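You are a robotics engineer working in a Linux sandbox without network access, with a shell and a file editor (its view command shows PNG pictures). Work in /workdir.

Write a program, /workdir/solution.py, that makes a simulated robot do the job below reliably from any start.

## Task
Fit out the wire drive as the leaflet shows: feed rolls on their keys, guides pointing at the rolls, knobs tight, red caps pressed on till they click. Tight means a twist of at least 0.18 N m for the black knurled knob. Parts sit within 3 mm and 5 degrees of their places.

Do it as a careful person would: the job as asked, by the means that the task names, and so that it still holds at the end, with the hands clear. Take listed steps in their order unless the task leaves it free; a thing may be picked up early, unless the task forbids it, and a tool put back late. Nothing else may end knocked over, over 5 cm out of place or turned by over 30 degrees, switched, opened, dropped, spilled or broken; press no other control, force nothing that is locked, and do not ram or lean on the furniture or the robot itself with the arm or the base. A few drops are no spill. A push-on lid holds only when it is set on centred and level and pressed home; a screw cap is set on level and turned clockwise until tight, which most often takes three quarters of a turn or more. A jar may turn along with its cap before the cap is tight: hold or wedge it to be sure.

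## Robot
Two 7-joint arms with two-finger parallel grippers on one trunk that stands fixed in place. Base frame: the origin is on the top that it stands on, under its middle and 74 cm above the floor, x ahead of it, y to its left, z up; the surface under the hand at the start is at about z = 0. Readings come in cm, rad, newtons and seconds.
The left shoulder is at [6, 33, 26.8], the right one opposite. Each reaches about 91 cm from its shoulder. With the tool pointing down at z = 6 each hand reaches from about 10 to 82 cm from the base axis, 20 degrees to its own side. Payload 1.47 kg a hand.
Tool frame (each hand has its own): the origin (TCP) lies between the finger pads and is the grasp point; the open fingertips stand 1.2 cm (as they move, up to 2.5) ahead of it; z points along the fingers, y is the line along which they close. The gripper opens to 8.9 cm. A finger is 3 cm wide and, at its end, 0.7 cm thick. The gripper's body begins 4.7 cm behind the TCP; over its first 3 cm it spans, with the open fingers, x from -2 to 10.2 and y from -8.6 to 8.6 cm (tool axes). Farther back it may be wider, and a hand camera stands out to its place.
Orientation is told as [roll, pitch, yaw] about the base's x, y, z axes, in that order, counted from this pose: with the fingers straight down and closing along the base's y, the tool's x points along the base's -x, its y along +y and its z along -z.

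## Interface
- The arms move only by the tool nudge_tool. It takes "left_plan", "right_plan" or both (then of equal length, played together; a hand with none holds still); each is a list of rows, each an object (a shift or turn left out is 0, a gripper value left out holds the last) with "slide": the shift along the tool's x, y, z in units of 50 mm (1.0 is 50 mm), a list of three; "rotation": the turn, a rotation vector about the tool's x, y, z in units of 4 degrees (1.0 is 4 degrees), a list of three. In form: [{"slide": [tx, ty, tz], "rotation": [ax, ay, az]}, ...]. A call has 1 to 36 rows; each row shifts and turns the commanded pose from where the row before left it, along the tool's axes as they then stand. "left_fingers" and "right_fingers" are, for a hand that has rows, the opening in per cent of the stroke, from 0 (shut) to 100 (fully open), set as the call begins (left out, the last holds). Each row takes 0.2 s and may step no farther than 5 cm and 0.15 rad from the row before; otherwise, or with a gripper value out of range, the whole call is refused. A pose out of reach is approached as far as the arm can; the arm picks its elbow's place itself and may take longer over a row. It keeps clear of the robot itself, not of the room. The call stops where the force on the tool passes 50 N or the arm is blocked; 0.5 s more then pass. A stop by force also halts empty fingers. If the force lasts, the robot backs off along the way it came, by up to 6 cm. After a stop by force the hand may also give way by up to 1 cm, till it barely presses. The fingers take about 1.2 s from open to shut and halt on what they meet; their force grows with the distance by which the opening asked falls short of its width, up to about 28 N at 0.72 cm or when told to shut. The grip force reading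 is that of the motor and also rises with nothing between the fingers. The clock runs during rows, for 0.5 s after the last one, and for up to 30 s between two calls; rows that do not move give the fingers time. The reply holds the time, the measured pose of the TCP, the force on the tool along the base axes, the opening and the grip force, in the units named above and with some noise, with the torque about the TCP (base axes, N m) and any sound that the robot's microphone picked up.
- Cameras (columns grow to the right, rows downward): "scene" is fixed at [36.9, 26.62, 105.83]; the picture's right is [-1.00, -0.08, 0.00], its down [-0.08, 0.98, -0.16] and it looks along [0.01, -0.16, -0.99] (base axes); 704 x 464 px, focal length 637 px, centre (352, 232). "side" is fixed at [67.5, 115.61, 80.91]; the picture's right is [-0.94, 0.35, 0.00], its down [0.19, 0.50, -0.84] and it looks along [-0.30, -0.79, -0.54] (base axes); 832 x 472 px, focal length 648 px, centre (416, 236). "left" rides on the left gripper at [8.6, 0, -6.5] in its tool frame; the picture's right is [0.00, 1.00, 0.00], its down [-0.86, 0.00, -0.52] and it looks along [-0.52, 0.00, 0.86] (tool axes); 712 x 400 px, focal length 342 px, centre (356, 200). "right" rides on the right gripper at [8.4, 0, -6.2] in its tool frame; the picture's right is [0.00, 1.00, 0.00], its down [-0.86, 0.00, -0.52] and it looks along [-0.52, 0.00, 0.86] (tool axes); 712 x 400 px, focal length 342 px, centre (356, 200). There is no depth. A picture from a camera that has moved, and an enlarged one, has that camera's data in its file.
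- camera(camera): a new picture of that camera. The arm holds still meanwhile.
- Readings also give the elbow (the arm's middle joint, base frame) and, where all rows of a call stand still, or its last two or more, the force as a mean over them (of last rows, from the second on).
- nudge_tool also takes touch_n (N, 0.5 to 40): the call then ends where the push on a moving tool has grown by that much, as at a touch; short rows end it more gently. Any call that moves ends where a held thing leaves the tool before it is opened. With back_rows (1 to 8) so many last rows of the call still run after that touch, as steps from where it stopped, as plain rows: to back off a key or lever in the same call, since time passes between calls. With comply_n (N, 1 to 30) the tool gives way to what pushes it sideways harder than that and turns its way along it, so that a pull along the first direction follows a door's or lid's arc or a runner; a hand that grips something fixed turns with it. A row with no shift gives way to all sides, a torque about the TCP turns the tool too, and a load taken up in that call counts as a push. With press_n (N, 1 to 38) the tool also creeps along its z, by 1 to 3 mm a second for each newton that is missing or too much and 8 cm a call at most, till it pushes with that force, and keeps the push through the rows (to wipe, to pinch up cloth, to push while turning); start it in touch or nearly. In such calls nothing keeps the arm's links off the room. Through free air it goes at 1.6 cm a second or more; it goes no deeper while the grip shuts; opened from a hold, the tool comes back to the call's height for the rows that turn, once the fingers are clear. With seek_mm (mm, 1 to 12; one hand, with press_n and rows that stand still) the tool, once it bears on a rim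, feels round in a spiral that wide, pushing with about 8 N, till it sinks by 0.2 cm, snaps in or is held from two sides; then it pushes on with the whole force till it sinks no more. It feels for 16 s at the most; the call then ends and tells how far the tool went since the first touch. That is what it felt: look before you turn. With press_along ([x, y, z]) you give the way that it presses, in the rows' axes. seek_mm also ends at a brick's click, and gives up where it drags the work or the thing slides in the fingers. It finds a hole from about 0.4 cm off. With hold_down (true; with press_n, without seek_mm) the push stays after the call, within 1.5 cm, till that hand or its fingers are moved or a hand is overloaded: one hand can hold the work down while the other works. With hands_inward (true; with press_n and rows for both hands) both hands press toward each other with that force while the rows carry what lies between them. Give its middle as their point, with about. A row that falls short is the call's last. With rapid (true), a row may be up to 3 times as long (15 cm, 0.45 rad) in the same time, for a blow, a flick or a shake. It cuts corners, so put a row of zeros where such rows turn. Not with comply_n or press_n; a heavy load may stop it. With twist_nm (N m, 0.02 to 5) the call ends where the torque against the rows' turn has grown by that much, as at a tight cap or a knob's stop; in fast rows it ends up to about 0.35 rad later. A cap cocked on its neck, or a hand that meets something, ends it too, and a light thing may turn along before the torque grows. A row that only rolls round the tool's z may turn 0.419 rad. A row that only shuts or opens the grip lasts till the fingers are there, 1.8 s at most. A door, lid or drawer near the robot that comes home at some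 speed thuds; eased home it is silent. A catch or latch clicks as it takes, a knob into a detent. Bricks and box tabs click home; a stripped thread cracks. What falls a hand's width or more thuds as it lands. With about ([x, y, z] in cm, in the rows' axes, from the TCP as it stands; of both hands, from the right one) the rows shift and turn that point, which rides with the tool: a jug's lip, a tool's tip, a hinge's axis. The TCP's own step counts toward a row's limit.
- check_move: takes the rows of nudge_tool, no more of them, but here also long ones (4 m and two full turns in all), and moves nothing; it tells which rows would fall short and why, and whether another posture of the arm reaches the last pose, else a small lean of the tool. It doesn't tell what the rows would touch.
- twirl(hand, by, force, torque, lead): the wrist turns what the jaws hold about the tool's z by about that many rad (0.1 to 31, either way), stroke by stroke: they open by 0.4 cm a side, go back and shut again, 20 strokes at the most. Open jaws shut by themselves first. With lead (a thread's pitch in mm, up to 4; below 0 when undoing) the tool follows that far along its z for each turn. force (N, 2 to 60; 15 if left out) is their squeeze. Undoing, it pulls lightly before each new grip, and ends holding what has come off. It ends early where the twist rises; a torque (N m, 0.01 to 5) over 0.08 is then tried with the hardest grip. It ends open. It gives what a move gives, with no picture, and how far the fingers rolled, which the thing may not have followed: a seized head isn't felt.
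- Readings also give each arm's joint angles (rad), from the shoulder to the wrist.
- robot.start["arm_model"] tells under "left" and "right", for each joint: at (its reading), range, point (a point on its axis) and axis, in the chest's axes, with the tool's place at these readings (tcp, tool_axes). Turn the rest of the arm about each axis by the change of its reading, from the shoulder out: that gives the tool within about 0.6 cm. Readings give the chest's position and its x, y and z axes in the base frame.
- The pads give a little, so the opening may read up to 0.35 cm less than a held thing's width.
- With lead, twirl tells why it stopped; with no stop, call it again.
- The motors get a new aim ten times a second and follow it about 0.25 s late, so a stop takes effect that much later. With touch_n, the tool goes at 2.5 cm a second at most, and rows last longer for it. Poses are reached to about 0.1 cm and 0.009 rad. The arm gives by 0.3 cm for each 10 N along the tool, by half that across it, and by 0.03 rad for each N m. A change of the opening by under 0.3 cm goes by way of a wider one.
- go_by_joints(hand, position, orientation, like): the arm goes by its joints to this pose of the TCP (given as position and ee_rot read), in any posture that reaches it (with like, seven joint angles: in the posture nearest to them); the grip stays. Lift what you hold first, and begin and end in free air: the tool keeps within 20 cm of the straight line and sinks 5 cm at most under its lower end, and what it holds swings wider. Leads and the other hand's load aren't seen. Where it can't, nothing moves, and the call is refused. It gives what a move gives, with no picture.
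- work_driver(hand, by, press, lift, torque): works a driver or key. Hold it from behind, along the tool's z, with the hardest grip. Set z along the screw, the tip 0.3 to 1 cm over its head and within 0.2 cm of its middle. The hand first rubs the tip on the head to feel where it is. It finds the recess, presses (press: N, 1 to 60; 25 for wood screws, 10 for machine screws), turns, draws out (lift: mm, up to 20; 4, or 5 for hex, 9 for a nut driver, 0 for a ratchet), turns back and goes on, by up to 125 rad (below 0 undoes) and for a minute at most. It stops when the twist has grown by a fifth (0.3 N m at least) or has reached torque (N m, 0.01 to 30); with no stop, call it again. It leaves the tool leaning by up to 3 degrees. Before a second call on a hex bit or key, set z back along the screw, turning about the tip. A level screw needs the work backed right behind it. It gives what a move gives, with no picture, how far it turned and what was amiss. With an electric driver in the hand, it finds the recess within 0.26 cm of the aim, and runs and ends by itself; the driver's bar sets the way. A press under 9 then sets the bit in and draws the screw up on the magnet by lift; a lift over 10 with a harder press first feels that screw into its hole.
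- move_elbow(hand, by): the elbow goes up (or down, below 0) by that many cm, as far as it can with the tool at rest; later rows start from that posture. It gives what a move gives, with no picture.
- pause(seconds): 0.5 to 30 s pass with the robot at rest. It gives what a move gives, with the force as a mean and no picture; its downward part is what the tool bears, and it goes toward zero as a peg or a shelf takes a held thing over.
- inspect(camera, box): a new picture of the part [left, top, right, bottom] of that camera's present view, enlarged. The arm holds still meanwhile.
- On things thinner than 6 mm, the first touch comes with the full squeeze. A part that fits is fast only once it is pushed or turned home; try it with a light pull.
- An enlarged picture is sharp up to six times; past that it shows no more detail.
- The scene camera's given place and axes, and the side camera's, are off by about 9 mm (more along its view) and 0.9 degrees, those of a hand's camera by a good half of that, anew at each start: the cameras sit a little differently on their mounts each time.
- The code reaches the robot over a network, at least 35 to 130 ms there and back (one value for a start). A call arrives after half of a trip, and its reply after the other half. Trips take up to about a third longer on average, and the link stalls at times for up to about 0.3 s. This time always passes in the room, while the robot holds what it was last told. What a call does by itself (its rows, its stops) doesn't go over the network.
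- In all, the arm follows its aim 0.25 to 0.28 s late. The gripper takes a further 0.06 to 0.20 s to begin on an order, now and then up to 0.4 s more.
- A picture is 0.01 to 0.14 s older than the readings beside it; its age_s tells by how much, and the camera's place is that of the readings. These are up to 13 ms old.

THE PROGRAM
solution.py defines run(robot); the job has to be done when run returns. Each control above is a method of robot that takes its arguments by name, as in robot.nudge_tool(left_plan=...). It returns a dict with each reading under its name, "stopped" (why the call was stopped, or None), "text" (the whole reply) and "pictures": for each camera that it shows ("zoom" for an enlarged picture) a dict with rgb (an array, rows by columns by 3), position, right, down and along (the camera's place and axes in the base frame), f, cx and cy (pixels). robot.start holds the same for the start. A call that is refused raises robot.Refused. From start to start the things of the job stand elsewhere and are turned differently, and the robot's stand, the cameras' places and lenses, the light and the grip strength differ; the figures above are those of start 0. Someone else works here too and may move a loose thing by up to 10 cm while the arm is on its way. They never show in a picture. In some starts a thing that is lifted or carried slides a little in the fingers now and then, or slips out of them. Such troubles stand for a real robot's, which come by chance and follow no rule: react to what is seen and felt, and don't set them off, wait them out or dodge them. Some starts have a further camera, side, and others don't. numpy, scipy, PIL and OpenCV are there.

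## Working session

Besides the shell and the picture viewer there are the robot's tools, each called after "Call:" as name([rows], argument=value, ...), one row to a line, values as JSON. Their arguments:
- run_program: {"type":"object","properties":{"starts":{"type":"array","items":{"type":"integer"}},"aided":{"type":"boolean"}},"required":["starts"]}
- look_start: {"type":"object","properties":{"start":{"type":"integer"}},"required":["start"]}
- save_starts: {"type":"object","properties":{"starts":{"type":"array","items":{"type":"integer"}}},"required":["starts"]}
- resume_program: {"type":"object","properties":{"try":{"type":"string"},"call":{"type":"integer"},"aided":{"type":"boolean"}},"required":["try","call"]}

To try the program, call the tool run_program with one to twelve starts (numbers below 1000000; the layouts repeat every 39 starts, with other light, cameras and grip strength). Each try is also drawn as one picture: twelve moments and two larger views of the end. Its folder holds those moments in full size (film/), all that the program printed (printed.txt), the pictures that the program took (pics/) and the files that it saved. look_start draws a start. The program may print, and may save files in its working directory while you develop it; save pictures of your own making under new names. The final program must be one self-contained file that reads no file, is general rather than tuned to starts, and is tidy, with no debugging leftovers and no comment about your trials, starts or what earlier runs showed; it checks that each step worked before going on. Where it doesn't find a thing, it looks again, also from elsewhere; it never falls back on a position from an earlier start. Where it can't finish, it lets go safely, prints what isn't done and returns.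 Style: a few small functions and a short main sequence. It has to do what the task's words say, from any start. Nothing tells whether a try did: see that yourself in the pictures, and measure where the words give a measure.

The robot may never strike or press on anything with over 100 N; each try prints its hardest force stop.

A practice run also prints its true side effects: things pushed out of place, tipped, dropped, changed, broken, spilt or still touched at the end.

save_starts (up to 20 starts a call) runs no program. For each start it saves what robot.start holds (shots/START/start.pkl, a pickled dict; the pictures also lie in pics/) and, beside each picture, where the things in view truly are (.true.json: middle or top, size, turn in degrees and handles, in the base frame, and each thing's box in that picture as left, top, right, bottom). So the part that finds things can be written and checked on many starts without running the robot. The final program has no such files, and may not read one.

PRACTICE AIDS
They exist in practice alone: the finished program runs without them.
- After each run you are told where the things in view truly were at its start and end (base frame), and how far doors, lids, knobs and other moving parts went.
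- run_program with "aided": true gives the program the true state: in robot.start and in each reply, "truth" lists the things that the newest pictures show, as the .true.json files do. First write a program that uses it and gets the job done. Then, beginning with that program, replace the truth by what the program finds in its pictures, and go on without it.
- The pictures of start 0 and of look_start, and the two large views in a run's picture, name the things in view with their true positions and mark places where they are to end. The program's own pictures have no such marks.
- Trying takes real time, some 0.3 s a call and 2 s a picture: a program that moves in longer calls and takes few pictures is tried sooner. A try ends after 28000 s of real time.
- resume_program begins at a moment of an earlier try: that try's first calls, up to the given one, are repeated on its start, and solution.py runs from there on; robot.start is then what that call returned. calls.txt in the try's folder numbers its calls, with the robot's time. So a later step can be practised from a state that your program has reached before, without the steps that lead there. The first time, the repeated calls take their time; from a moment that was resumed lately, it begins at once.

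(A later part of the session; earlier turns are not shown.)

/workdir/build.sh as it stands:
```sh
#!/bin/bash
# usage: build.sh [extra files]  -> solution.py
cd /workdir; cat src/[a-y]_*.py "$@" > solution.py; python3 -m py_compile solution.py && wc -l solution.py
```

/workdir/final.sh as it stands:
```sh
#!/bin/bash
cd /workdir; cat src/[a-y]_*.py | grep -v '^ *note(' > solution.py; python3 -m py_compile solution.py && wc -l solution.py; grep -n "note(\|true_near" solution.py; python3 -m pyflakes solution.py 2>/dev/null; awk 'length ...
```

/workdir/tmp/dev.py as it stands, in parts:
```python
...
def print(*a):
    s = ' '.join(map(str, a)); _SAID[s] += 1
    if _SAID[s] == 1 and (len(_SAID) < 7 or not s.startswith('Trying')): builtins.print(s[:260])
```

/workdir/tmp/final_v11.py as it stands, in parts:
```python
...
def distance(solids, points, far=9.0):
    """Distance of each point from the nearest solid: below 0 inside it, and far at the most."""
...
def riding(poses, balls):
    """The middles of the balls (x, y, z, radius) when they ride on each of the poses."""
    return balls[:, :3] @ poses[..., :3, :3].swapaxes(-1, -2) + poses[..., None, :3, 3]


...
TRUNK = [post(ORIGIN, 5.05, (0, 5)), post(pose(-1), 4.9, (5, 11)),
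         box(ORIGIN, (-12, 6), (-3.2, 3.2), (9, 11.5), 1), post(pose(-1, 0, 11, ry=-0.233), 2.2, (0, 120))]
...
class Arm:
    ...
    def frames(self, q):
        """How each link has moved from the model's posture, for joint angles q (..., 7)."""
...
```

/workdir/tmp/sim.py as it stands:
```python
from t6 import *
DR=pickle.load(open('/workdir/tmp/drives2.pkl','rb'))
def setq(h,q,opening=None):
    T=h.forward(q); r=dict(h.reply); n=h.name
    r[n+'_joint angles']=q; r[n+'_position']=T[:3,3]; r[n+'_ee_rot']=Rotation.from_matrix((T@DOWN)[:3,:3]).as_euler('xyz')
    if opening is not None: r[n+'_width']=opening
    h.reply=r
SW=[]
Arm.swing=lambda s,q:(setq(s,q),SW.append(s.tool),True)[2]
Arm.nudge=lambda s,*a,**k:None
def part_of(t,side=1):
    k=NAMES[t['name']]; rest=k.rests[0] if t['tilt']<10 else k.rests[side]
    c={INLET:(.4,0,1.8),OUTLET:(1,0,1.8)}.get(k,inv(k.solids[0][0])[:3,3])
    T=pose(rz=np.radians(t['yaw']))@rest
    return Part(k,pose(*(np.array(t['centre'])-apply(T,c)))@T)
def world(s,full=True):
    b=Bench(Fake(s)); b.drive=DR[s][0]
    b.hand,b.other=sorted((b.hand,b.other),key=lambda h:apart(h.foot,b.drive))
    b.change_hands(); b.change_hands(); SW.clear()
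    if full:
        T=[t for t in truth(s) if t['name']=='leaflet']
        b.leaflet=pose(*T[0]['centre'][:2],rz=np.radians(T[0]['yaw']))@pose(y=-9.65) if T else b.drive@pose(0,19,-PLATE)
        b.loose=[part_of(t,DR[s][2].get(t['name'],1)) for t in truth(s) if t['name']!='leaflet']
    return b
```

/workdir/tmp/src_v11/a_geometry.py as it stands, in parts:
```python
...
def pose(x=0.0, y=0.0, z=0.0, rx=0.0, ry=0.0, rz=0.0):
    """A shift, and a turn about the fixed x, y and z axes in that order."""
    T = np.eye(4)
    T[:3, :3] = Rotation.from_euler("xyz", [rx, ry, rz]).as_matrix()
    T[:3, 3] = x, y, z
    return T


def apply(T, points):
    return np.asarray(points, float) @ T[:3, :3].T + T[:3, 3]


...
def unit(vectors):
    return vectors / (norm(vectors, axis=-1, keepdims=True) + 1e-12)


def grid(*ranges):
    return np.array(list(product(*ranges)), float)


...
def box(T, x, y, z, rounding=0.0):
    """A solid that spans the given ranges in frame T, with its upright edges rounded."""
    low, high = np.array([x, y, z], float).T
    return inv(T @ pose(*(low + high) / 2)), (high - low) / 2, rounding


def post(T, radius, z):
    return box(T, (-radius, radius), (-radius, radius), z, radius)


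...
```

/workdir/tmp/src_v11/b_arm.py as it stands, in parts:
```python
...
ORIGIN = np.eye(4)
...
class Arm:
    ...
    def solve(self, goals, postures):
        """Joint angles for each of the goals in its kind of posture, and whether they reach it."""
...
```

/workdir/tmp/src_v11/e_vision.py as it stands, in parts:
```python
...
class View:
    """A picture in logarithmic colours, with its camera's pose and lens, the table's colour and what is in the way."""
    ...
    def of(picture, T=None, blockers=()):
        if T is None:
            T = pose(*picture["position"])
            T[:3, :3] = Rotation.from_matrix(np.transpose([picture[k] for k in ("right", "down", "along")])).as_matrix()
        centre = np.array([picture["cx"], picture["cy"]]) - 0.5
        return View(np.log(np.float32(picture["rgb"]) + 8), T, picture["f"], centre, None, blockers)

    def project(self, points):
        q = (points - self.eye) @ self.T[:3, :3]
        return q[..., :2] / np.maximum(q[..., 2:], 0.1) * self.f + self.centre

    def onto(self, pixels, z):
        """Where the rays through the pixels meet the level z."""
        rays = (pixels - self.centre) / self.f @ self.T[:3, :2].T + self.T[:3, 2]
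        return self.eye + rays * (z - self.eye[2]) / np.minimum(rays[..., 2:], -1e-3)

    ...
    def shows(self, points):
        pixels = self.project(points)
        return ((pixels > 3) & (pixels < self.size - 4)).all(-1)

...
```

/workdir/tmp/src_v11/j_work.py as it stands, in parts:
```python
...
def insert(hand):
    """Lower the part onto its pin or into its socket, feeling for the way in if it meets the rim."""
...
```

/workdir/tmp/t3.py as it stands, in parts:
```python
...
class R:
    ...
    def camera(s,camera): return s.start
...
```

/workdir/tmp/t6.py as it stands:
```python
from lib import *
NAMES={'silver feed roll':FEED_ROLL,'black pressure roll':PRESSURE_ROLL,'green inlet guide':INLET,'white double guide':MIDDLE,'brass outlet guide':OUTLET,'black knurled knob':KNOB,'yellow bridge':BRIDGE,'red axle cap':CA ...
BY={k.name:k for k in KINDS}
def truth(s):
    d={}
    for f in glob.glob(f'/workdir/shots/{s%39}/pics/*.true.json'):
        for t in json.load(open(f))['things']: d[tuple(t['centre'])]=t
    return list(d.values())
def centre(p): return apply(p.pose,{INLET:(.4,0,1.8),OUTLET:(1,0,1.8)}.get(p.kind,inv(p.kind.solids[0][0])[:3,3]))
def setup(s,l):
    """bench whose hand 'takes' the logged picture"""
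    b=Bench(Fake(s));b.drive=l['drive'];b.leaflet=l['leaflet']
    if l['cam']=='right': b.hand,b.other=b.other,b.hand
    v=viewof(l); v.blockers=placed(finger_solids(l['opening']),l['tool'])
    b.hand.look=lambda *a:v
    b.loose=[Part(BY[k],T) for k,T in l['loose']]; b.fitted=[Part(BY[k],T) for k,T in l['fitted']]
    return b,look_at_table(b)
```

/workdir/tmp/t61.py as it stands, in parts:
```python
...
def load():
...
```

View /workdir/runs/047_start1085/film.png

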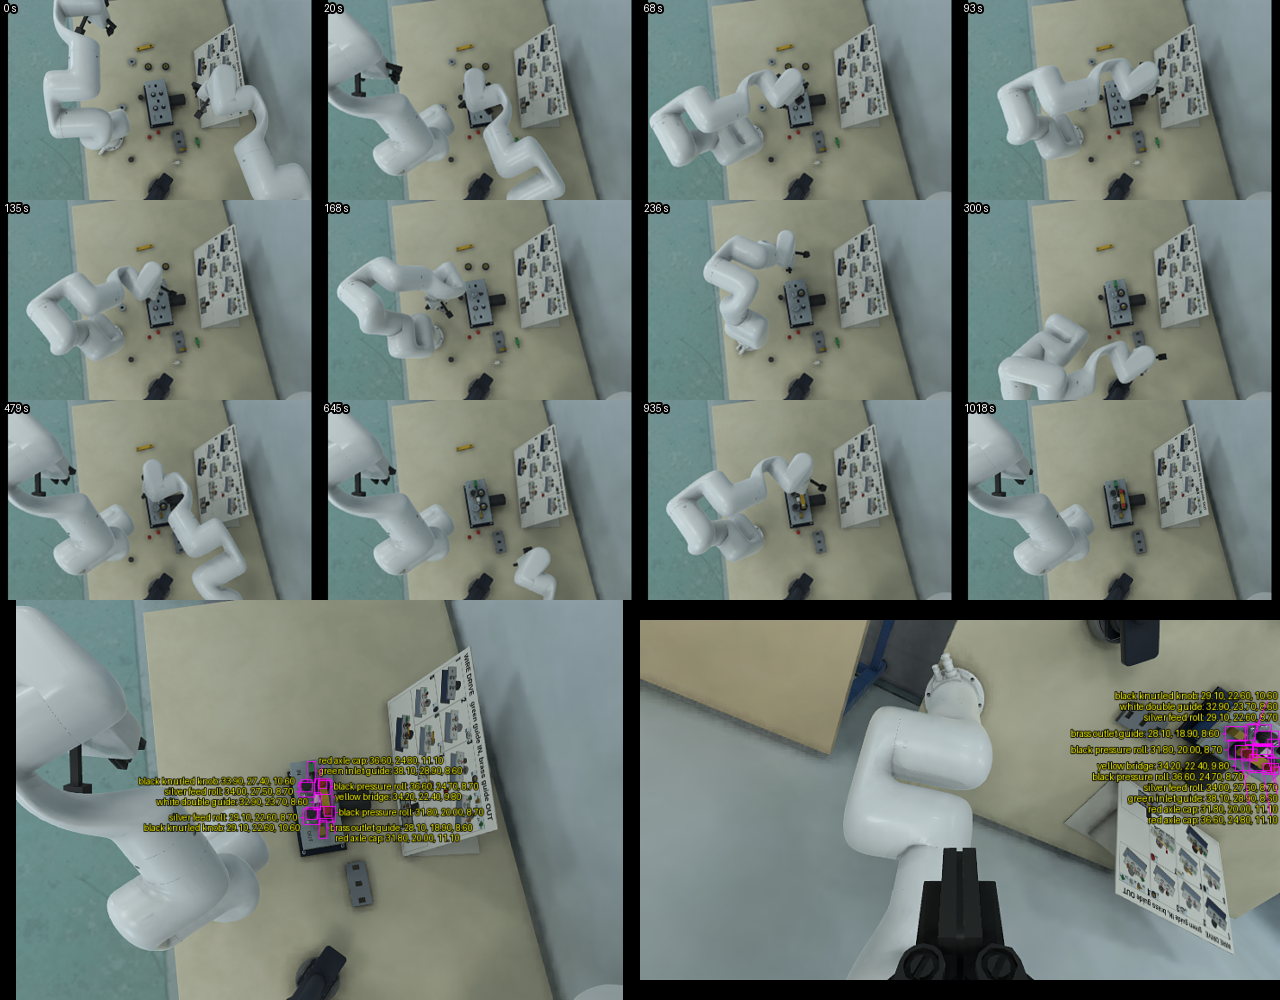

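```bash
cd /workdir; ./build.sh tmp/dev.py; sed -n 270,476p runs/047_start1085/calls.txt | awk '{c=substr($4,1,1); if ($1%10==0) printf " %s:",$1; printf "%s",c}'
```

```text
1918 solution.py
 270:nnnngnnttn 280:nnnggggnci 290:nnnnnngggn 300:ciiingggnn 310:nnncinnnnn 320:ggggninnnn 330:nngncingnc 340:innnnnggni 350:nntnnnngnn 360:ttnnnggggg 370:nggncinnnn 380:ngninnnnni 390:ngggggncin 400:nnnngggggn 410:innnnnngnn 420:nnnnggnggg 430:nggggncinn 440:nnnggggnin 450:nnnnngnnnn 460:nnggggg
```

Call:
run_program(starts=[1085], aided=true)

```text
start 1085: the program ran to its end; ended at 981 s after 451 calls; force stops 0; side effects: none; picture: runs/048_start1085/film.png
truly, at the start (base frame, cm): silver feed roll middle [21.2, 37.5, 0.6], turned 130.0 degrees; black pressure roll middle [52.1, 32.6, 0.6], turned -120.0 degrees; silver feed roll middle [44.0, 48.6, 0.6], turned -51.0 degrees; black pressure roll middle [46.7, 39.9, 0.6], turned -157.0 degrees; yellow bridge middle [54.6, 48.1, 0.5], turned -39.0 degrees; green inlet guide middle [28.2, -2.8, 1.8], turned -132.0 degrees; white double guide middle [14.8, -0.1, 1.8], turned -47.0 degrees; brass outlet guide middle [21.6, 1.1, 2.0], turned -45.0 degrees; black knurled knob middle [30.7, 33.0, 1.3], turned -96.0 degrees; red axle cap middle [21.5, 15.6, 0.8], turned -71.0 degrees; black knurled knob middle [3.5, 18.4, 1.3], turned 78.0 degrees; red axle cap middle [17.1, 17.7, 0.8], turned 23.0 degrees; leaflet middle [57.9, 5.0, 13.3], turned -142.0 degrees
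truly, at the end (base frame, cm): silver feed roll middle [29.1, 22.7, 8.7], turned -165.0 degrees; black pressure roll middle [31.8, 20.0, 8.7], turned -105.0 degrees; silver feed roll middle [34.0, 27.4, 8.7], turned 135.0 degrees; black pressure roll middle [36.6, 24.8, 8.7], turned -142.0 degrees; yellow bridge middle [34.2, 22.3, 9.8], turned 45.0 degrees; green inlet guide middle [38.1, 28.9, 8.6], turned -135.0 degrees; white double guide middle [32.9, 23.7, 8.6], turned 45.0 degrees; brass outlet guide middle [28.1, 18.9, 8.6], turned 45.0 degrees; black knurled knob middle [33.9, 27.4, 10.6], turned -148.0 degrees; red axle cap middle [31.8, 19.9, 11.2], turned -146.0 degrees; black knurled knob middle [29.1, 22.6, 10.6], turned -150.0 degrees; red axle cap middle [36.6, 24.8, 11.1], turned -111.0 degrees
Trying again: the feed roll is not where it was seen.
The drive is fitted out.
cpu 62 pictures 95 calls 449
```

```bash
cd /workdir; awk '{d=$2-p; p=$2; if ($1>=280 && $1<=372 && $4 ~ /go_by|nudge/) printf "%s%s:%.1f ",substr($4,1,1),$1,d}' runs/047_start1085/calls.txt; ls runs/047_start1085/film; cat > solution.py <<'E'
def run(robot):
    s=robot.start
    print({k:s.get(k) for k in ('time','stopped','right_position','right_ee_rot','right_force','right_wrist_torque','right_joint angles','right_width','left_joint angles')})
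    for cam in ('scene','right','left'): robot.camera(camera=cam)
E
```

```text
n280:2.5 n281:1.0 n282:2.2 g283:2.5 g284:2.3 g285:1.5 g286:1.8 n287:0.8 n290:2.7 n291:1.8 n292:1.2 n293:1.4 n294:1.4 n295:1.4 g296:2.0 g297:1.4 g298:1.4 n299:0.8 n304:8.4 g305:6.9 g306:1.9 g307:1.8 n308:2.0 n309:1.6 n310:1.6 n311:1.5 n312:0.8 n315:2.9 n316:1.8 n317:1.1 n318:1.5 n319:1.3 g320:5.5 g321:2.3 g322:2.0 g323:2.3 n324:0.9 n326:1.5 n327:5.5 n328:1.1 n329:2.6 n330:0.9 n331:1.0 g332:1.2 n333:0.8 n336:1.0 g337:0.9 n338:0.7 n341:3.1 n342:1.8 n343:1.4 n344:1.4 n345:1.3 g346:1.6 g347:1.7 n348:1.0 n350:1.3 n351:4.5 n353:1.2 n354:2.6 n355:1.0 n356:0.8 g357:1.0 n358:0.7 n359:2.6 n362:1.0 n363:2.6 n364:1.0 g365:5.8 g366:1.7 g367:1.7 g368:1.8 g369:1.0 n370:1.3 g371:2.5 g372:1.8 00_0s.png
01_20s.png
02_68s.png
03_93s.png
04_135s.png
05_168s.png
06_236s.png
07_300s.png
08_479s.png
09_645s.png
10_935s.png
11_1018s.png
```

```bash
cd /workdir; awk '{d=$2-p; p=$2; if ($1>=373 && $4 ~ /go_by|nudge/ && ($4 ~ /go_by/ || ($1>422 && $1<436) || $1==390)) printf "%s%s:%.1f ",substr($4,1,1),$1,d}' runs/047_start1085/calls.txt; ls runs/047_start1085/pics | grep "left.png\|right.png" | tail -9 | tr '\n' ' '
```

```text
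g381:5.7 n390:4.5 g391:0.9 g392:1.6 g393:1.5 g394:1.6 g395:1.5 g404:2.0 g405:1.2 g406:1.0 g407:1.3 g408:1.8 g417:0.9 n423:1.0 g424:4.3 g425:2.7 n426:1.2 g427:3.0 g428:2.3 g429:1.6 n430:1.3 g431:1.5 g432:1.5 g433:1.5 g434:1.5 n435:0.8 g443:1.7 g444:1.6 g445:1.6 g446:1.5 g455:0.9 g462:1.9 g463:1.7 g464:1.6 g465:1.6 g466:1.1 293_right.png 329_right.png 342_right.png 362_right.png 385_right.png 390_right.png 428_left.png 452_left.png 494_right.png 
```

Call:
resume_program(try="047_start1085", call=429)

```text
start 1085: the program ran to its end; ended at 953 s after 3 calls; force stops 0; side effects: none; picture: runs/049_start1085/film.png
truly, at the start (base frame, cm): silver feed roll middle [21.2, 37.5, 0.6], turned 130.0 degrees; black pressure roll middle [52.1, 32.6, 0.6], turned -120.0 degrees; silver feed roll middle [44.0, 48.6, 0.6], turned -51.0 degrees; black pressure roll middle [46.7, 39.9, 0.6], turned -157.0 degrees; yellow bridge middle [54.6, 48.1, 0.5], turned -39.0 degrees; green inlet guide middle [28.2, -2.8, 1.8], turned -132.0 degrees; white double guide middle [14.8, -0.1, 1.8], turned -47.0 degrees; brass outlet guide middle [21.6, 1.1, 2.0], turned -45.0 degrees; black knurled knob middle [30.7, 33.0, 1.3], turned -96.0 degrees; red axle cap middle [21.5, 15.6, 0.8], turned -71.0 degrees; black knurled knob middle [3.5, 18.4, 1.3], turned 78.0 degrees; red axle cap middle [17.1, 17.7, 0.8], turned 23.0 degrees; leaflet middle [57.9, 5.0, 13.3], turned -142.0 degrees
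truly, at the end (base frame, cm): silver feed roll middle [29.1, 22.6, 8.7], turned -165.0 degrees; black pressure roll middle [36.6, 24.8, 8.7], turned -90.0 degrees; silver feed roll middle [34.0, 27.5, 8.7], turned 135.0 degrees; black pressure roll middle [31.8, 20.0, 8.7], turned -157.0 degrees; yellow bridge middle [34.2, 22.4, 9.8], turned 45.0 degrees; green inlet guide middle [38.1, 28.9, 8.6], turned -135.0 degrees; white double guide middle [32.9, 23.7, 8.6], turned 45.0 degrees; brass outlet guide middle [28.1, 18.9, 8.6], turned 45.0 degrees; black knurled knob middle [33.9, 27.4, 10.6], turned -148.0 degrees; red axle cap middle [21.5, 15.6, 0.8], turned -71.0 degrees; black knurled knob middle [29.1, 22.6, 10.6], turned -46.0 degrees; red axle cap middle [36.6, 24.8, 11.1], turned -111.0 degrees
{'time': 952.3, 'stopped': 'stopped (right hand): the arm was blocked; the commanded pose is now the measured one', 'right_position': [-1.6, -5.91, 55.11], 'right_ee_rot': [-0.166, -0.019, 1.452], 'right_force': [-1.1, -0.4, 0.4], 'right_wrist_torque': [0.03, -0.02, -0.01], 'right_joint angles': [1.4, -0.354, 0.375, 1.377, -0.042, 2.126, -2.862], 'right_width': 2.36, 'left_joint angles': [-1.222, -0.597, 0.003, 1.293, 0.005, 2.503, 2.436]}
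```

```bash
cd /workdir; cp tmp/final_v11.py solution.py; cd runs/049_start1085/pics; ls | grep png | tail -4; python3 -c "
from PIL import Image; import glob
f=sorted(glob.glob('*.png'))[-3:]
W=Image.new('RGB',(1260,280))
for i,k in enumerate(f):
    im=Image.open(k).convert('RGB'); im.thumbnail((420,280)); W.paste(im,(i*420,0))
W.save('/workdir/tmp/blk.png')"; cd /workdir/tmp; export OMP_NUM_THREADS=1; cat > t66.py <<'E'
from sim import *
np.set_printoptions(precision=1,suppress=True,linewidth=170)
b=world(32); H={h.name:h for h in (b.hand,b.other)}; r,l=H['right'],H['left']
q=np.array([1.4,-0.354,0.375,1.377,-0.042,2.126,-2.862]); ql=np.array([-1.222,-0.597,0.003,1.293,0.005,2.503,2.436])
L=np.vstack([np.c_[riding(l.frames(ql)[k],B),B[:,3]] for k,B in l.links])
for k,B in r.links:
    P=riding(r.frames(q)[k],B); print(k,P[0],P[-1],'trunk',(distance(TRUNK,P,40)-B[:,3]).min().round(1),'left',(norm(P[:,None]-L[:,:3],axis=2)-B[:,3:]-L[:,3]).min().round(1))
E
python3 t66.py
```

```text
479_scene.png
480_right.png
481_left.png
7 [ 1.2 -6.4 62.4] [ -3.9 -15.1  62.1] trunk 2.9 left 19.4
2 [ -1.4 -31.7  26.8] [ -2.1 -35.9  38.2] trunk 24.9 left 46.9
2 [  5.2 -37.5  39.2] [  4.8 -39.9  45.7] trunk 32.4 left 50.1
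3 [  4.8 -39.9  45.7] [  3.2 -38.1  55.9] trunk 33.5 left 49.8
4 [ 12.  -36.6  57. ] [  9.4 -31.4  69.2] trunk 32.5 left 46.0
5 [  0.4 -32.2  68.6] [ -1.6 -24.6  73. ] trunk 21.5 left 39.2
5 [  3.2 -17.7  77.6] [  0.8 -12.5  80.6] trunk 15.8 left 29.5
6 [ -4.5 -13.4  79.6] [-5.7 -5.9 79.4] trunk 6.3 left 23.5
6 [-6.2 -5.9 82.8] [-4.3 -5.9 70.9] trunk 5.8 left 21.3
```

View /workdir/tmp/blk.png

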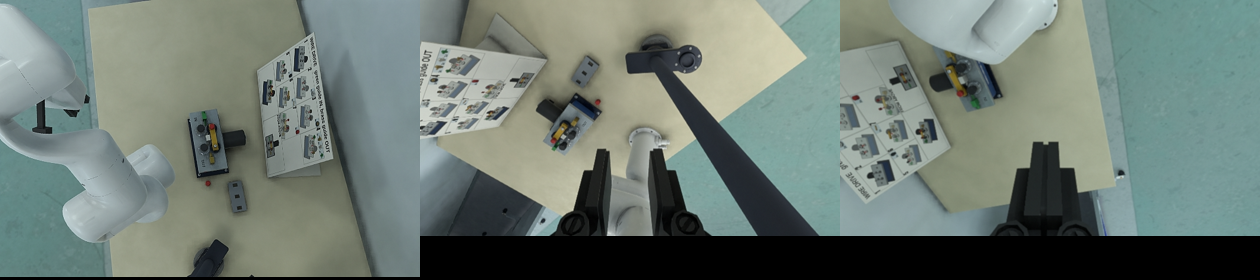

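```bash
cd /workdir/tmp; export OMP_NUM_THREADS=1; cat > t67.py <<'E'
from sim import *
from PIL import Image
P=apply(pose(-1,0,11,ry=-0.233),[(0,0,z) for z in range(40,120,2)]); best=[]
for f in glob.glob('/workdir/shots/*/pics/000_*.json')+glob.glob('/workdir/runs/*/pics/000_*.json'):
    if 'true' in f: continue
    p=json.load(open(f)); p['rgb']=np.zeros((int(2*p['cy']),int(2*p['cx']),1),np.uint8); s=View.of(p).shows(P)
    if s.any(): best.append((round(P[s][:,2].max()),f))
print(sorted(best)[::-1][:5])
E
python3 t67.py; grep -l "blocked" /workdir/runs/*/printed.txt /workdir/runs/*/trace.txt; grep -h "blocked" /workdir/runs/*/trace.txt | grep go_by | cut -c1-120 | head
```

```text
[(120, '/workdir/runs/047_start1079/pics/000_side.json'), (110, '/workdir/runs/042_start1084/pics/000_side.json'), (85, '/workdir/runs/047_start1101/pics/000_side.json'), (85, '/workdir/runs/043_start1062/pics/000_side.json'), (83, '/workdir/runs/045_start1067/pics/000_side.json')]
/workdir/runs/007_start0/printed.txt
/workdir/runs/047_start1085/printed.txt
/workdir/runs/049_start1085/printed.txt
/workdir/runs/038_start0/trace.txt
504 go_by  770.1 [-9.46, 9.63, 68.74] [-0.262, 0.169, 0.405] [0.7, 0.2, -1.0] 4.24 stopped (left hand): the arm was bloc
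```

```bash
cd /workdir/tmp; export OMP_NUM_THREADS=1; cat > t68.py <<'E'
from sim import *
from PIL import Image, ImageDraw
W=Image.new('RGB',(1200,300))
for i,r in enumerate(('047_start1079','042_start1084','047_start1101','045_start1067')):
    f=f'/workdir/runs/{r}/pics/000_side.'; p=json.load(open(f+'json')); im=Image.open(f+'png').convert('RGB'); p['rgb']=np.array(im); v=View.of(p); d=ImageDraw.Draw(im); print(r,p['position'],im.size)
    for z in range(40,121,10):
        u=v.project(np.array([-1-(z-11)*np.tan(0.233),0,z])); d.ellipse([*(u-2),*(u+2)],fill='red'); d.text(tuple(u+4),str(z),fill='red')
    c=np.clip(v.project(np.array([-18,0,82.]))-150,0,np.array(im.size)-300).astype(int); print(c); W.paste(im.crop((*c,*(c+300))),(300*i,0))
W.save('mast.png')
E
python3 t68.py
```

```text
047_start1079 [-65.07, 11.42, 145.18] (832, 472)
[420  97]
042_start1084 [-61.64, 38.22, 146.25] (832, 472)
[347  14]
047_start1101 [-41.16, 33.24, 107.78] (832, 472)
[507   0]
045_start1067 [-58.22, 10.8, 107.72] (832, 472)
[285   0]
```

View /workdir/tmp/mast.png

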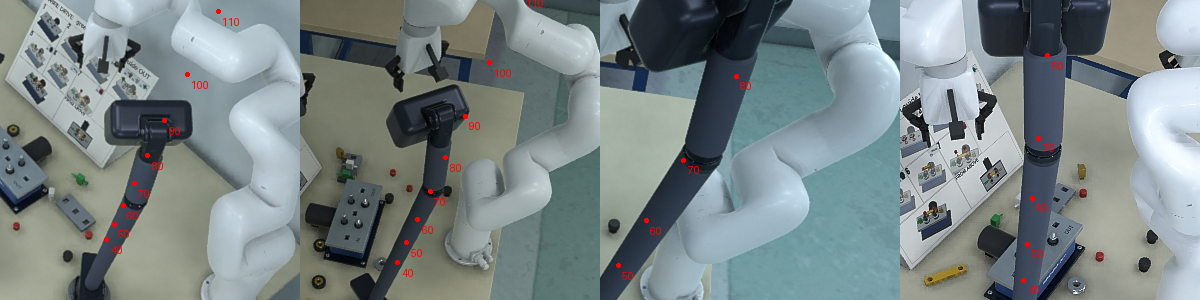

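```bash
cd /workdir/tmp; export OMP_NUM_THREADS=1; cat > t69.py <<'E'
from sim import *
from PIL import Image, ImageDraw
np.set_printoptions(precision=1,suppress=True)
R=('047_start1079','042_start1084','047_start1101','045_start1067'); C=np.array([[420,97],[347,14],[507,0],[285,0]]); V=[]; IM=[]
for r in R:
    f=f'/workdir/runs/{r}/pics/000_side.'; p=json.load(open(f+'json')); im=Image.open(f+'png').convert('RGB'); p['rgb']=np.array(im); V.append(View.of(p)); IM.append(im)
def tri(px):
    A=np.zeros((3,3)); b=np.zeros(3)
    for u in px:
        i=u[0]//300; v=V[i]; d=unit(v.onto(np.array([u[0]-300*i,u[1]])+C[i],0)-v.eye); M=np.eye(3)-np.outer(d,d); A+=M; b+=M@v.eye
    return np.linalg.solve(A,b)
print('bend',tri([(135,203),(435,190),(703,159),(1043,152)]),'neck top',tri([(147,152),(438,140),(736,58),(1043,52)]),'head',tri([(151,121),(431,115)]))
print('corners',tri([(112,102),(394,103)]),tri([(190,102),(458,86)]),tri([(110,137),(405,143),(636,55),(988,50)]))
W=Image.new('RGB',(1200,300)); B=grid((-19,-6),(-7.5,7.5),(80,96))
for i,(v,im) in enumerate(zip(V,IM)):
    d=ImageDraw.Draw(im)
    for a,b in product(B,B):
        if (a!=b).sum()==1: d.line([*v.project(a),*v.project(b)],fill='yellow')
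    W.paste(im.crop((*C[i],*(C[i]+300))),(300*i,0))
W.save('mast.png')
E
python3 t69.py
```

```text
bend [-16.9  -0.1  70.7] neck top [-16.4  -0.   80.6] head [-14.1   0.3  84.2]
corners [-13.6   5.4  87.4] [-14.1  -3.4  87.9] [-12.6   3.9  79. ]
```

View /workdir/tmp/mast.png

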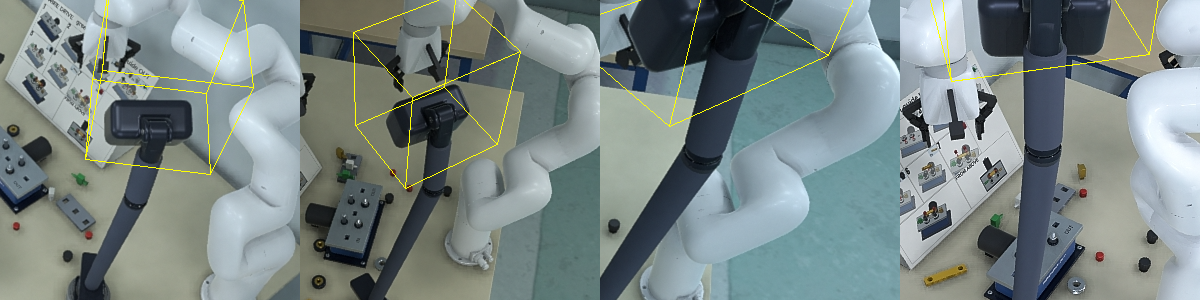

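```bash
cd /workdir; python3 - <<'E'
import sys; sys.path.insert(0,'tmp'); from sub import sub
sub('b','''TRUNK = [post(ORIGIN, 5.05, (0, 5)), post(pose(-1), 4.9, (5, 11)),
         box(ORIGIN, (-12, 6), (-3.2, 3.2), (9, 11.5), 1), post(pose(-1, 0, 11, ry=-0.233), 2.2, (0, 120))]
''','''# Between the arms: the three pieces of the mast's foot, the mast, and its head.
TRUNK = [post(ORIGIN, 5.05, (0, 5)), post(pose(-1), 4.9, (5, 11)), box(ORIGIN, (-12, 6), (-3.2, 3.2), (9, 11.5), 1),
         post(pose(-1, 0, 11, ry=-0.233), 2.2, (0, 70)), box(ORIGIN, (-21, -6.5), (-7, 7), (75, 92), 1)]
''')
E
grep -n "TRUNK" src/* | cut -c1-110; cd tmp; export OMP_NUM_THREADS=1; python3 t66.py | tail -2; timeout 400 python3 t11.py 31 14 2 9 17 32; cd ..; ./final.sh; cp solution.py tmp/final_v12.py; rm -rf tmp/src_v12; cp -r src tmp/src_v12
```

```text
src/b_arm.py:13:TRUNK = [post(ORIGIN, 5.05, (0, 5)), post(pose(-1), 4.9, (5, 11)), box(ORIGIN, (-12, 6), (-3.2
src/g_bench.py:57:        return TRUNK + [box(D, (-10.8, 10.8), (-5, 5), (-1, 0)), box(D, (-9.6, 9.6), (-4.2, 
6 [ -4.5 -13.4  79.6] [-5.7 -5.9 79.4] trunk -3.4 left 23.5
6 [-6.2 -5.9 82.8] [-4.3 -5.9 70.9] trunk -3.9 left 21.3
31 47s F1 F8t60^63 F2 [drag]F1 F2 F3 F1 F0 4w 3 2 F2
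14 73s F2^60 F1[there is no clear way]F1^49 F1 F4w^33 F2 F3 F3t14 4w 7t14>1 3 2 F2
2 41s 7t30 5w^60 3 5t14 [drag]23>15t60/30>3 5 2 2 1 4 3 2
9 35s F1 F1^60 F2 2 [drag]16>13t60/30W 5 3 2 4w 3 3 2
17 22s 6w^62 F6t30 F1 F1 F4t14 4 2 2 1 F4^51 3 3
32 22s 2 F5t14^57 2 1 2 4 3 F1 F7t14>F2 4 5w F3
1840 solution.py
```

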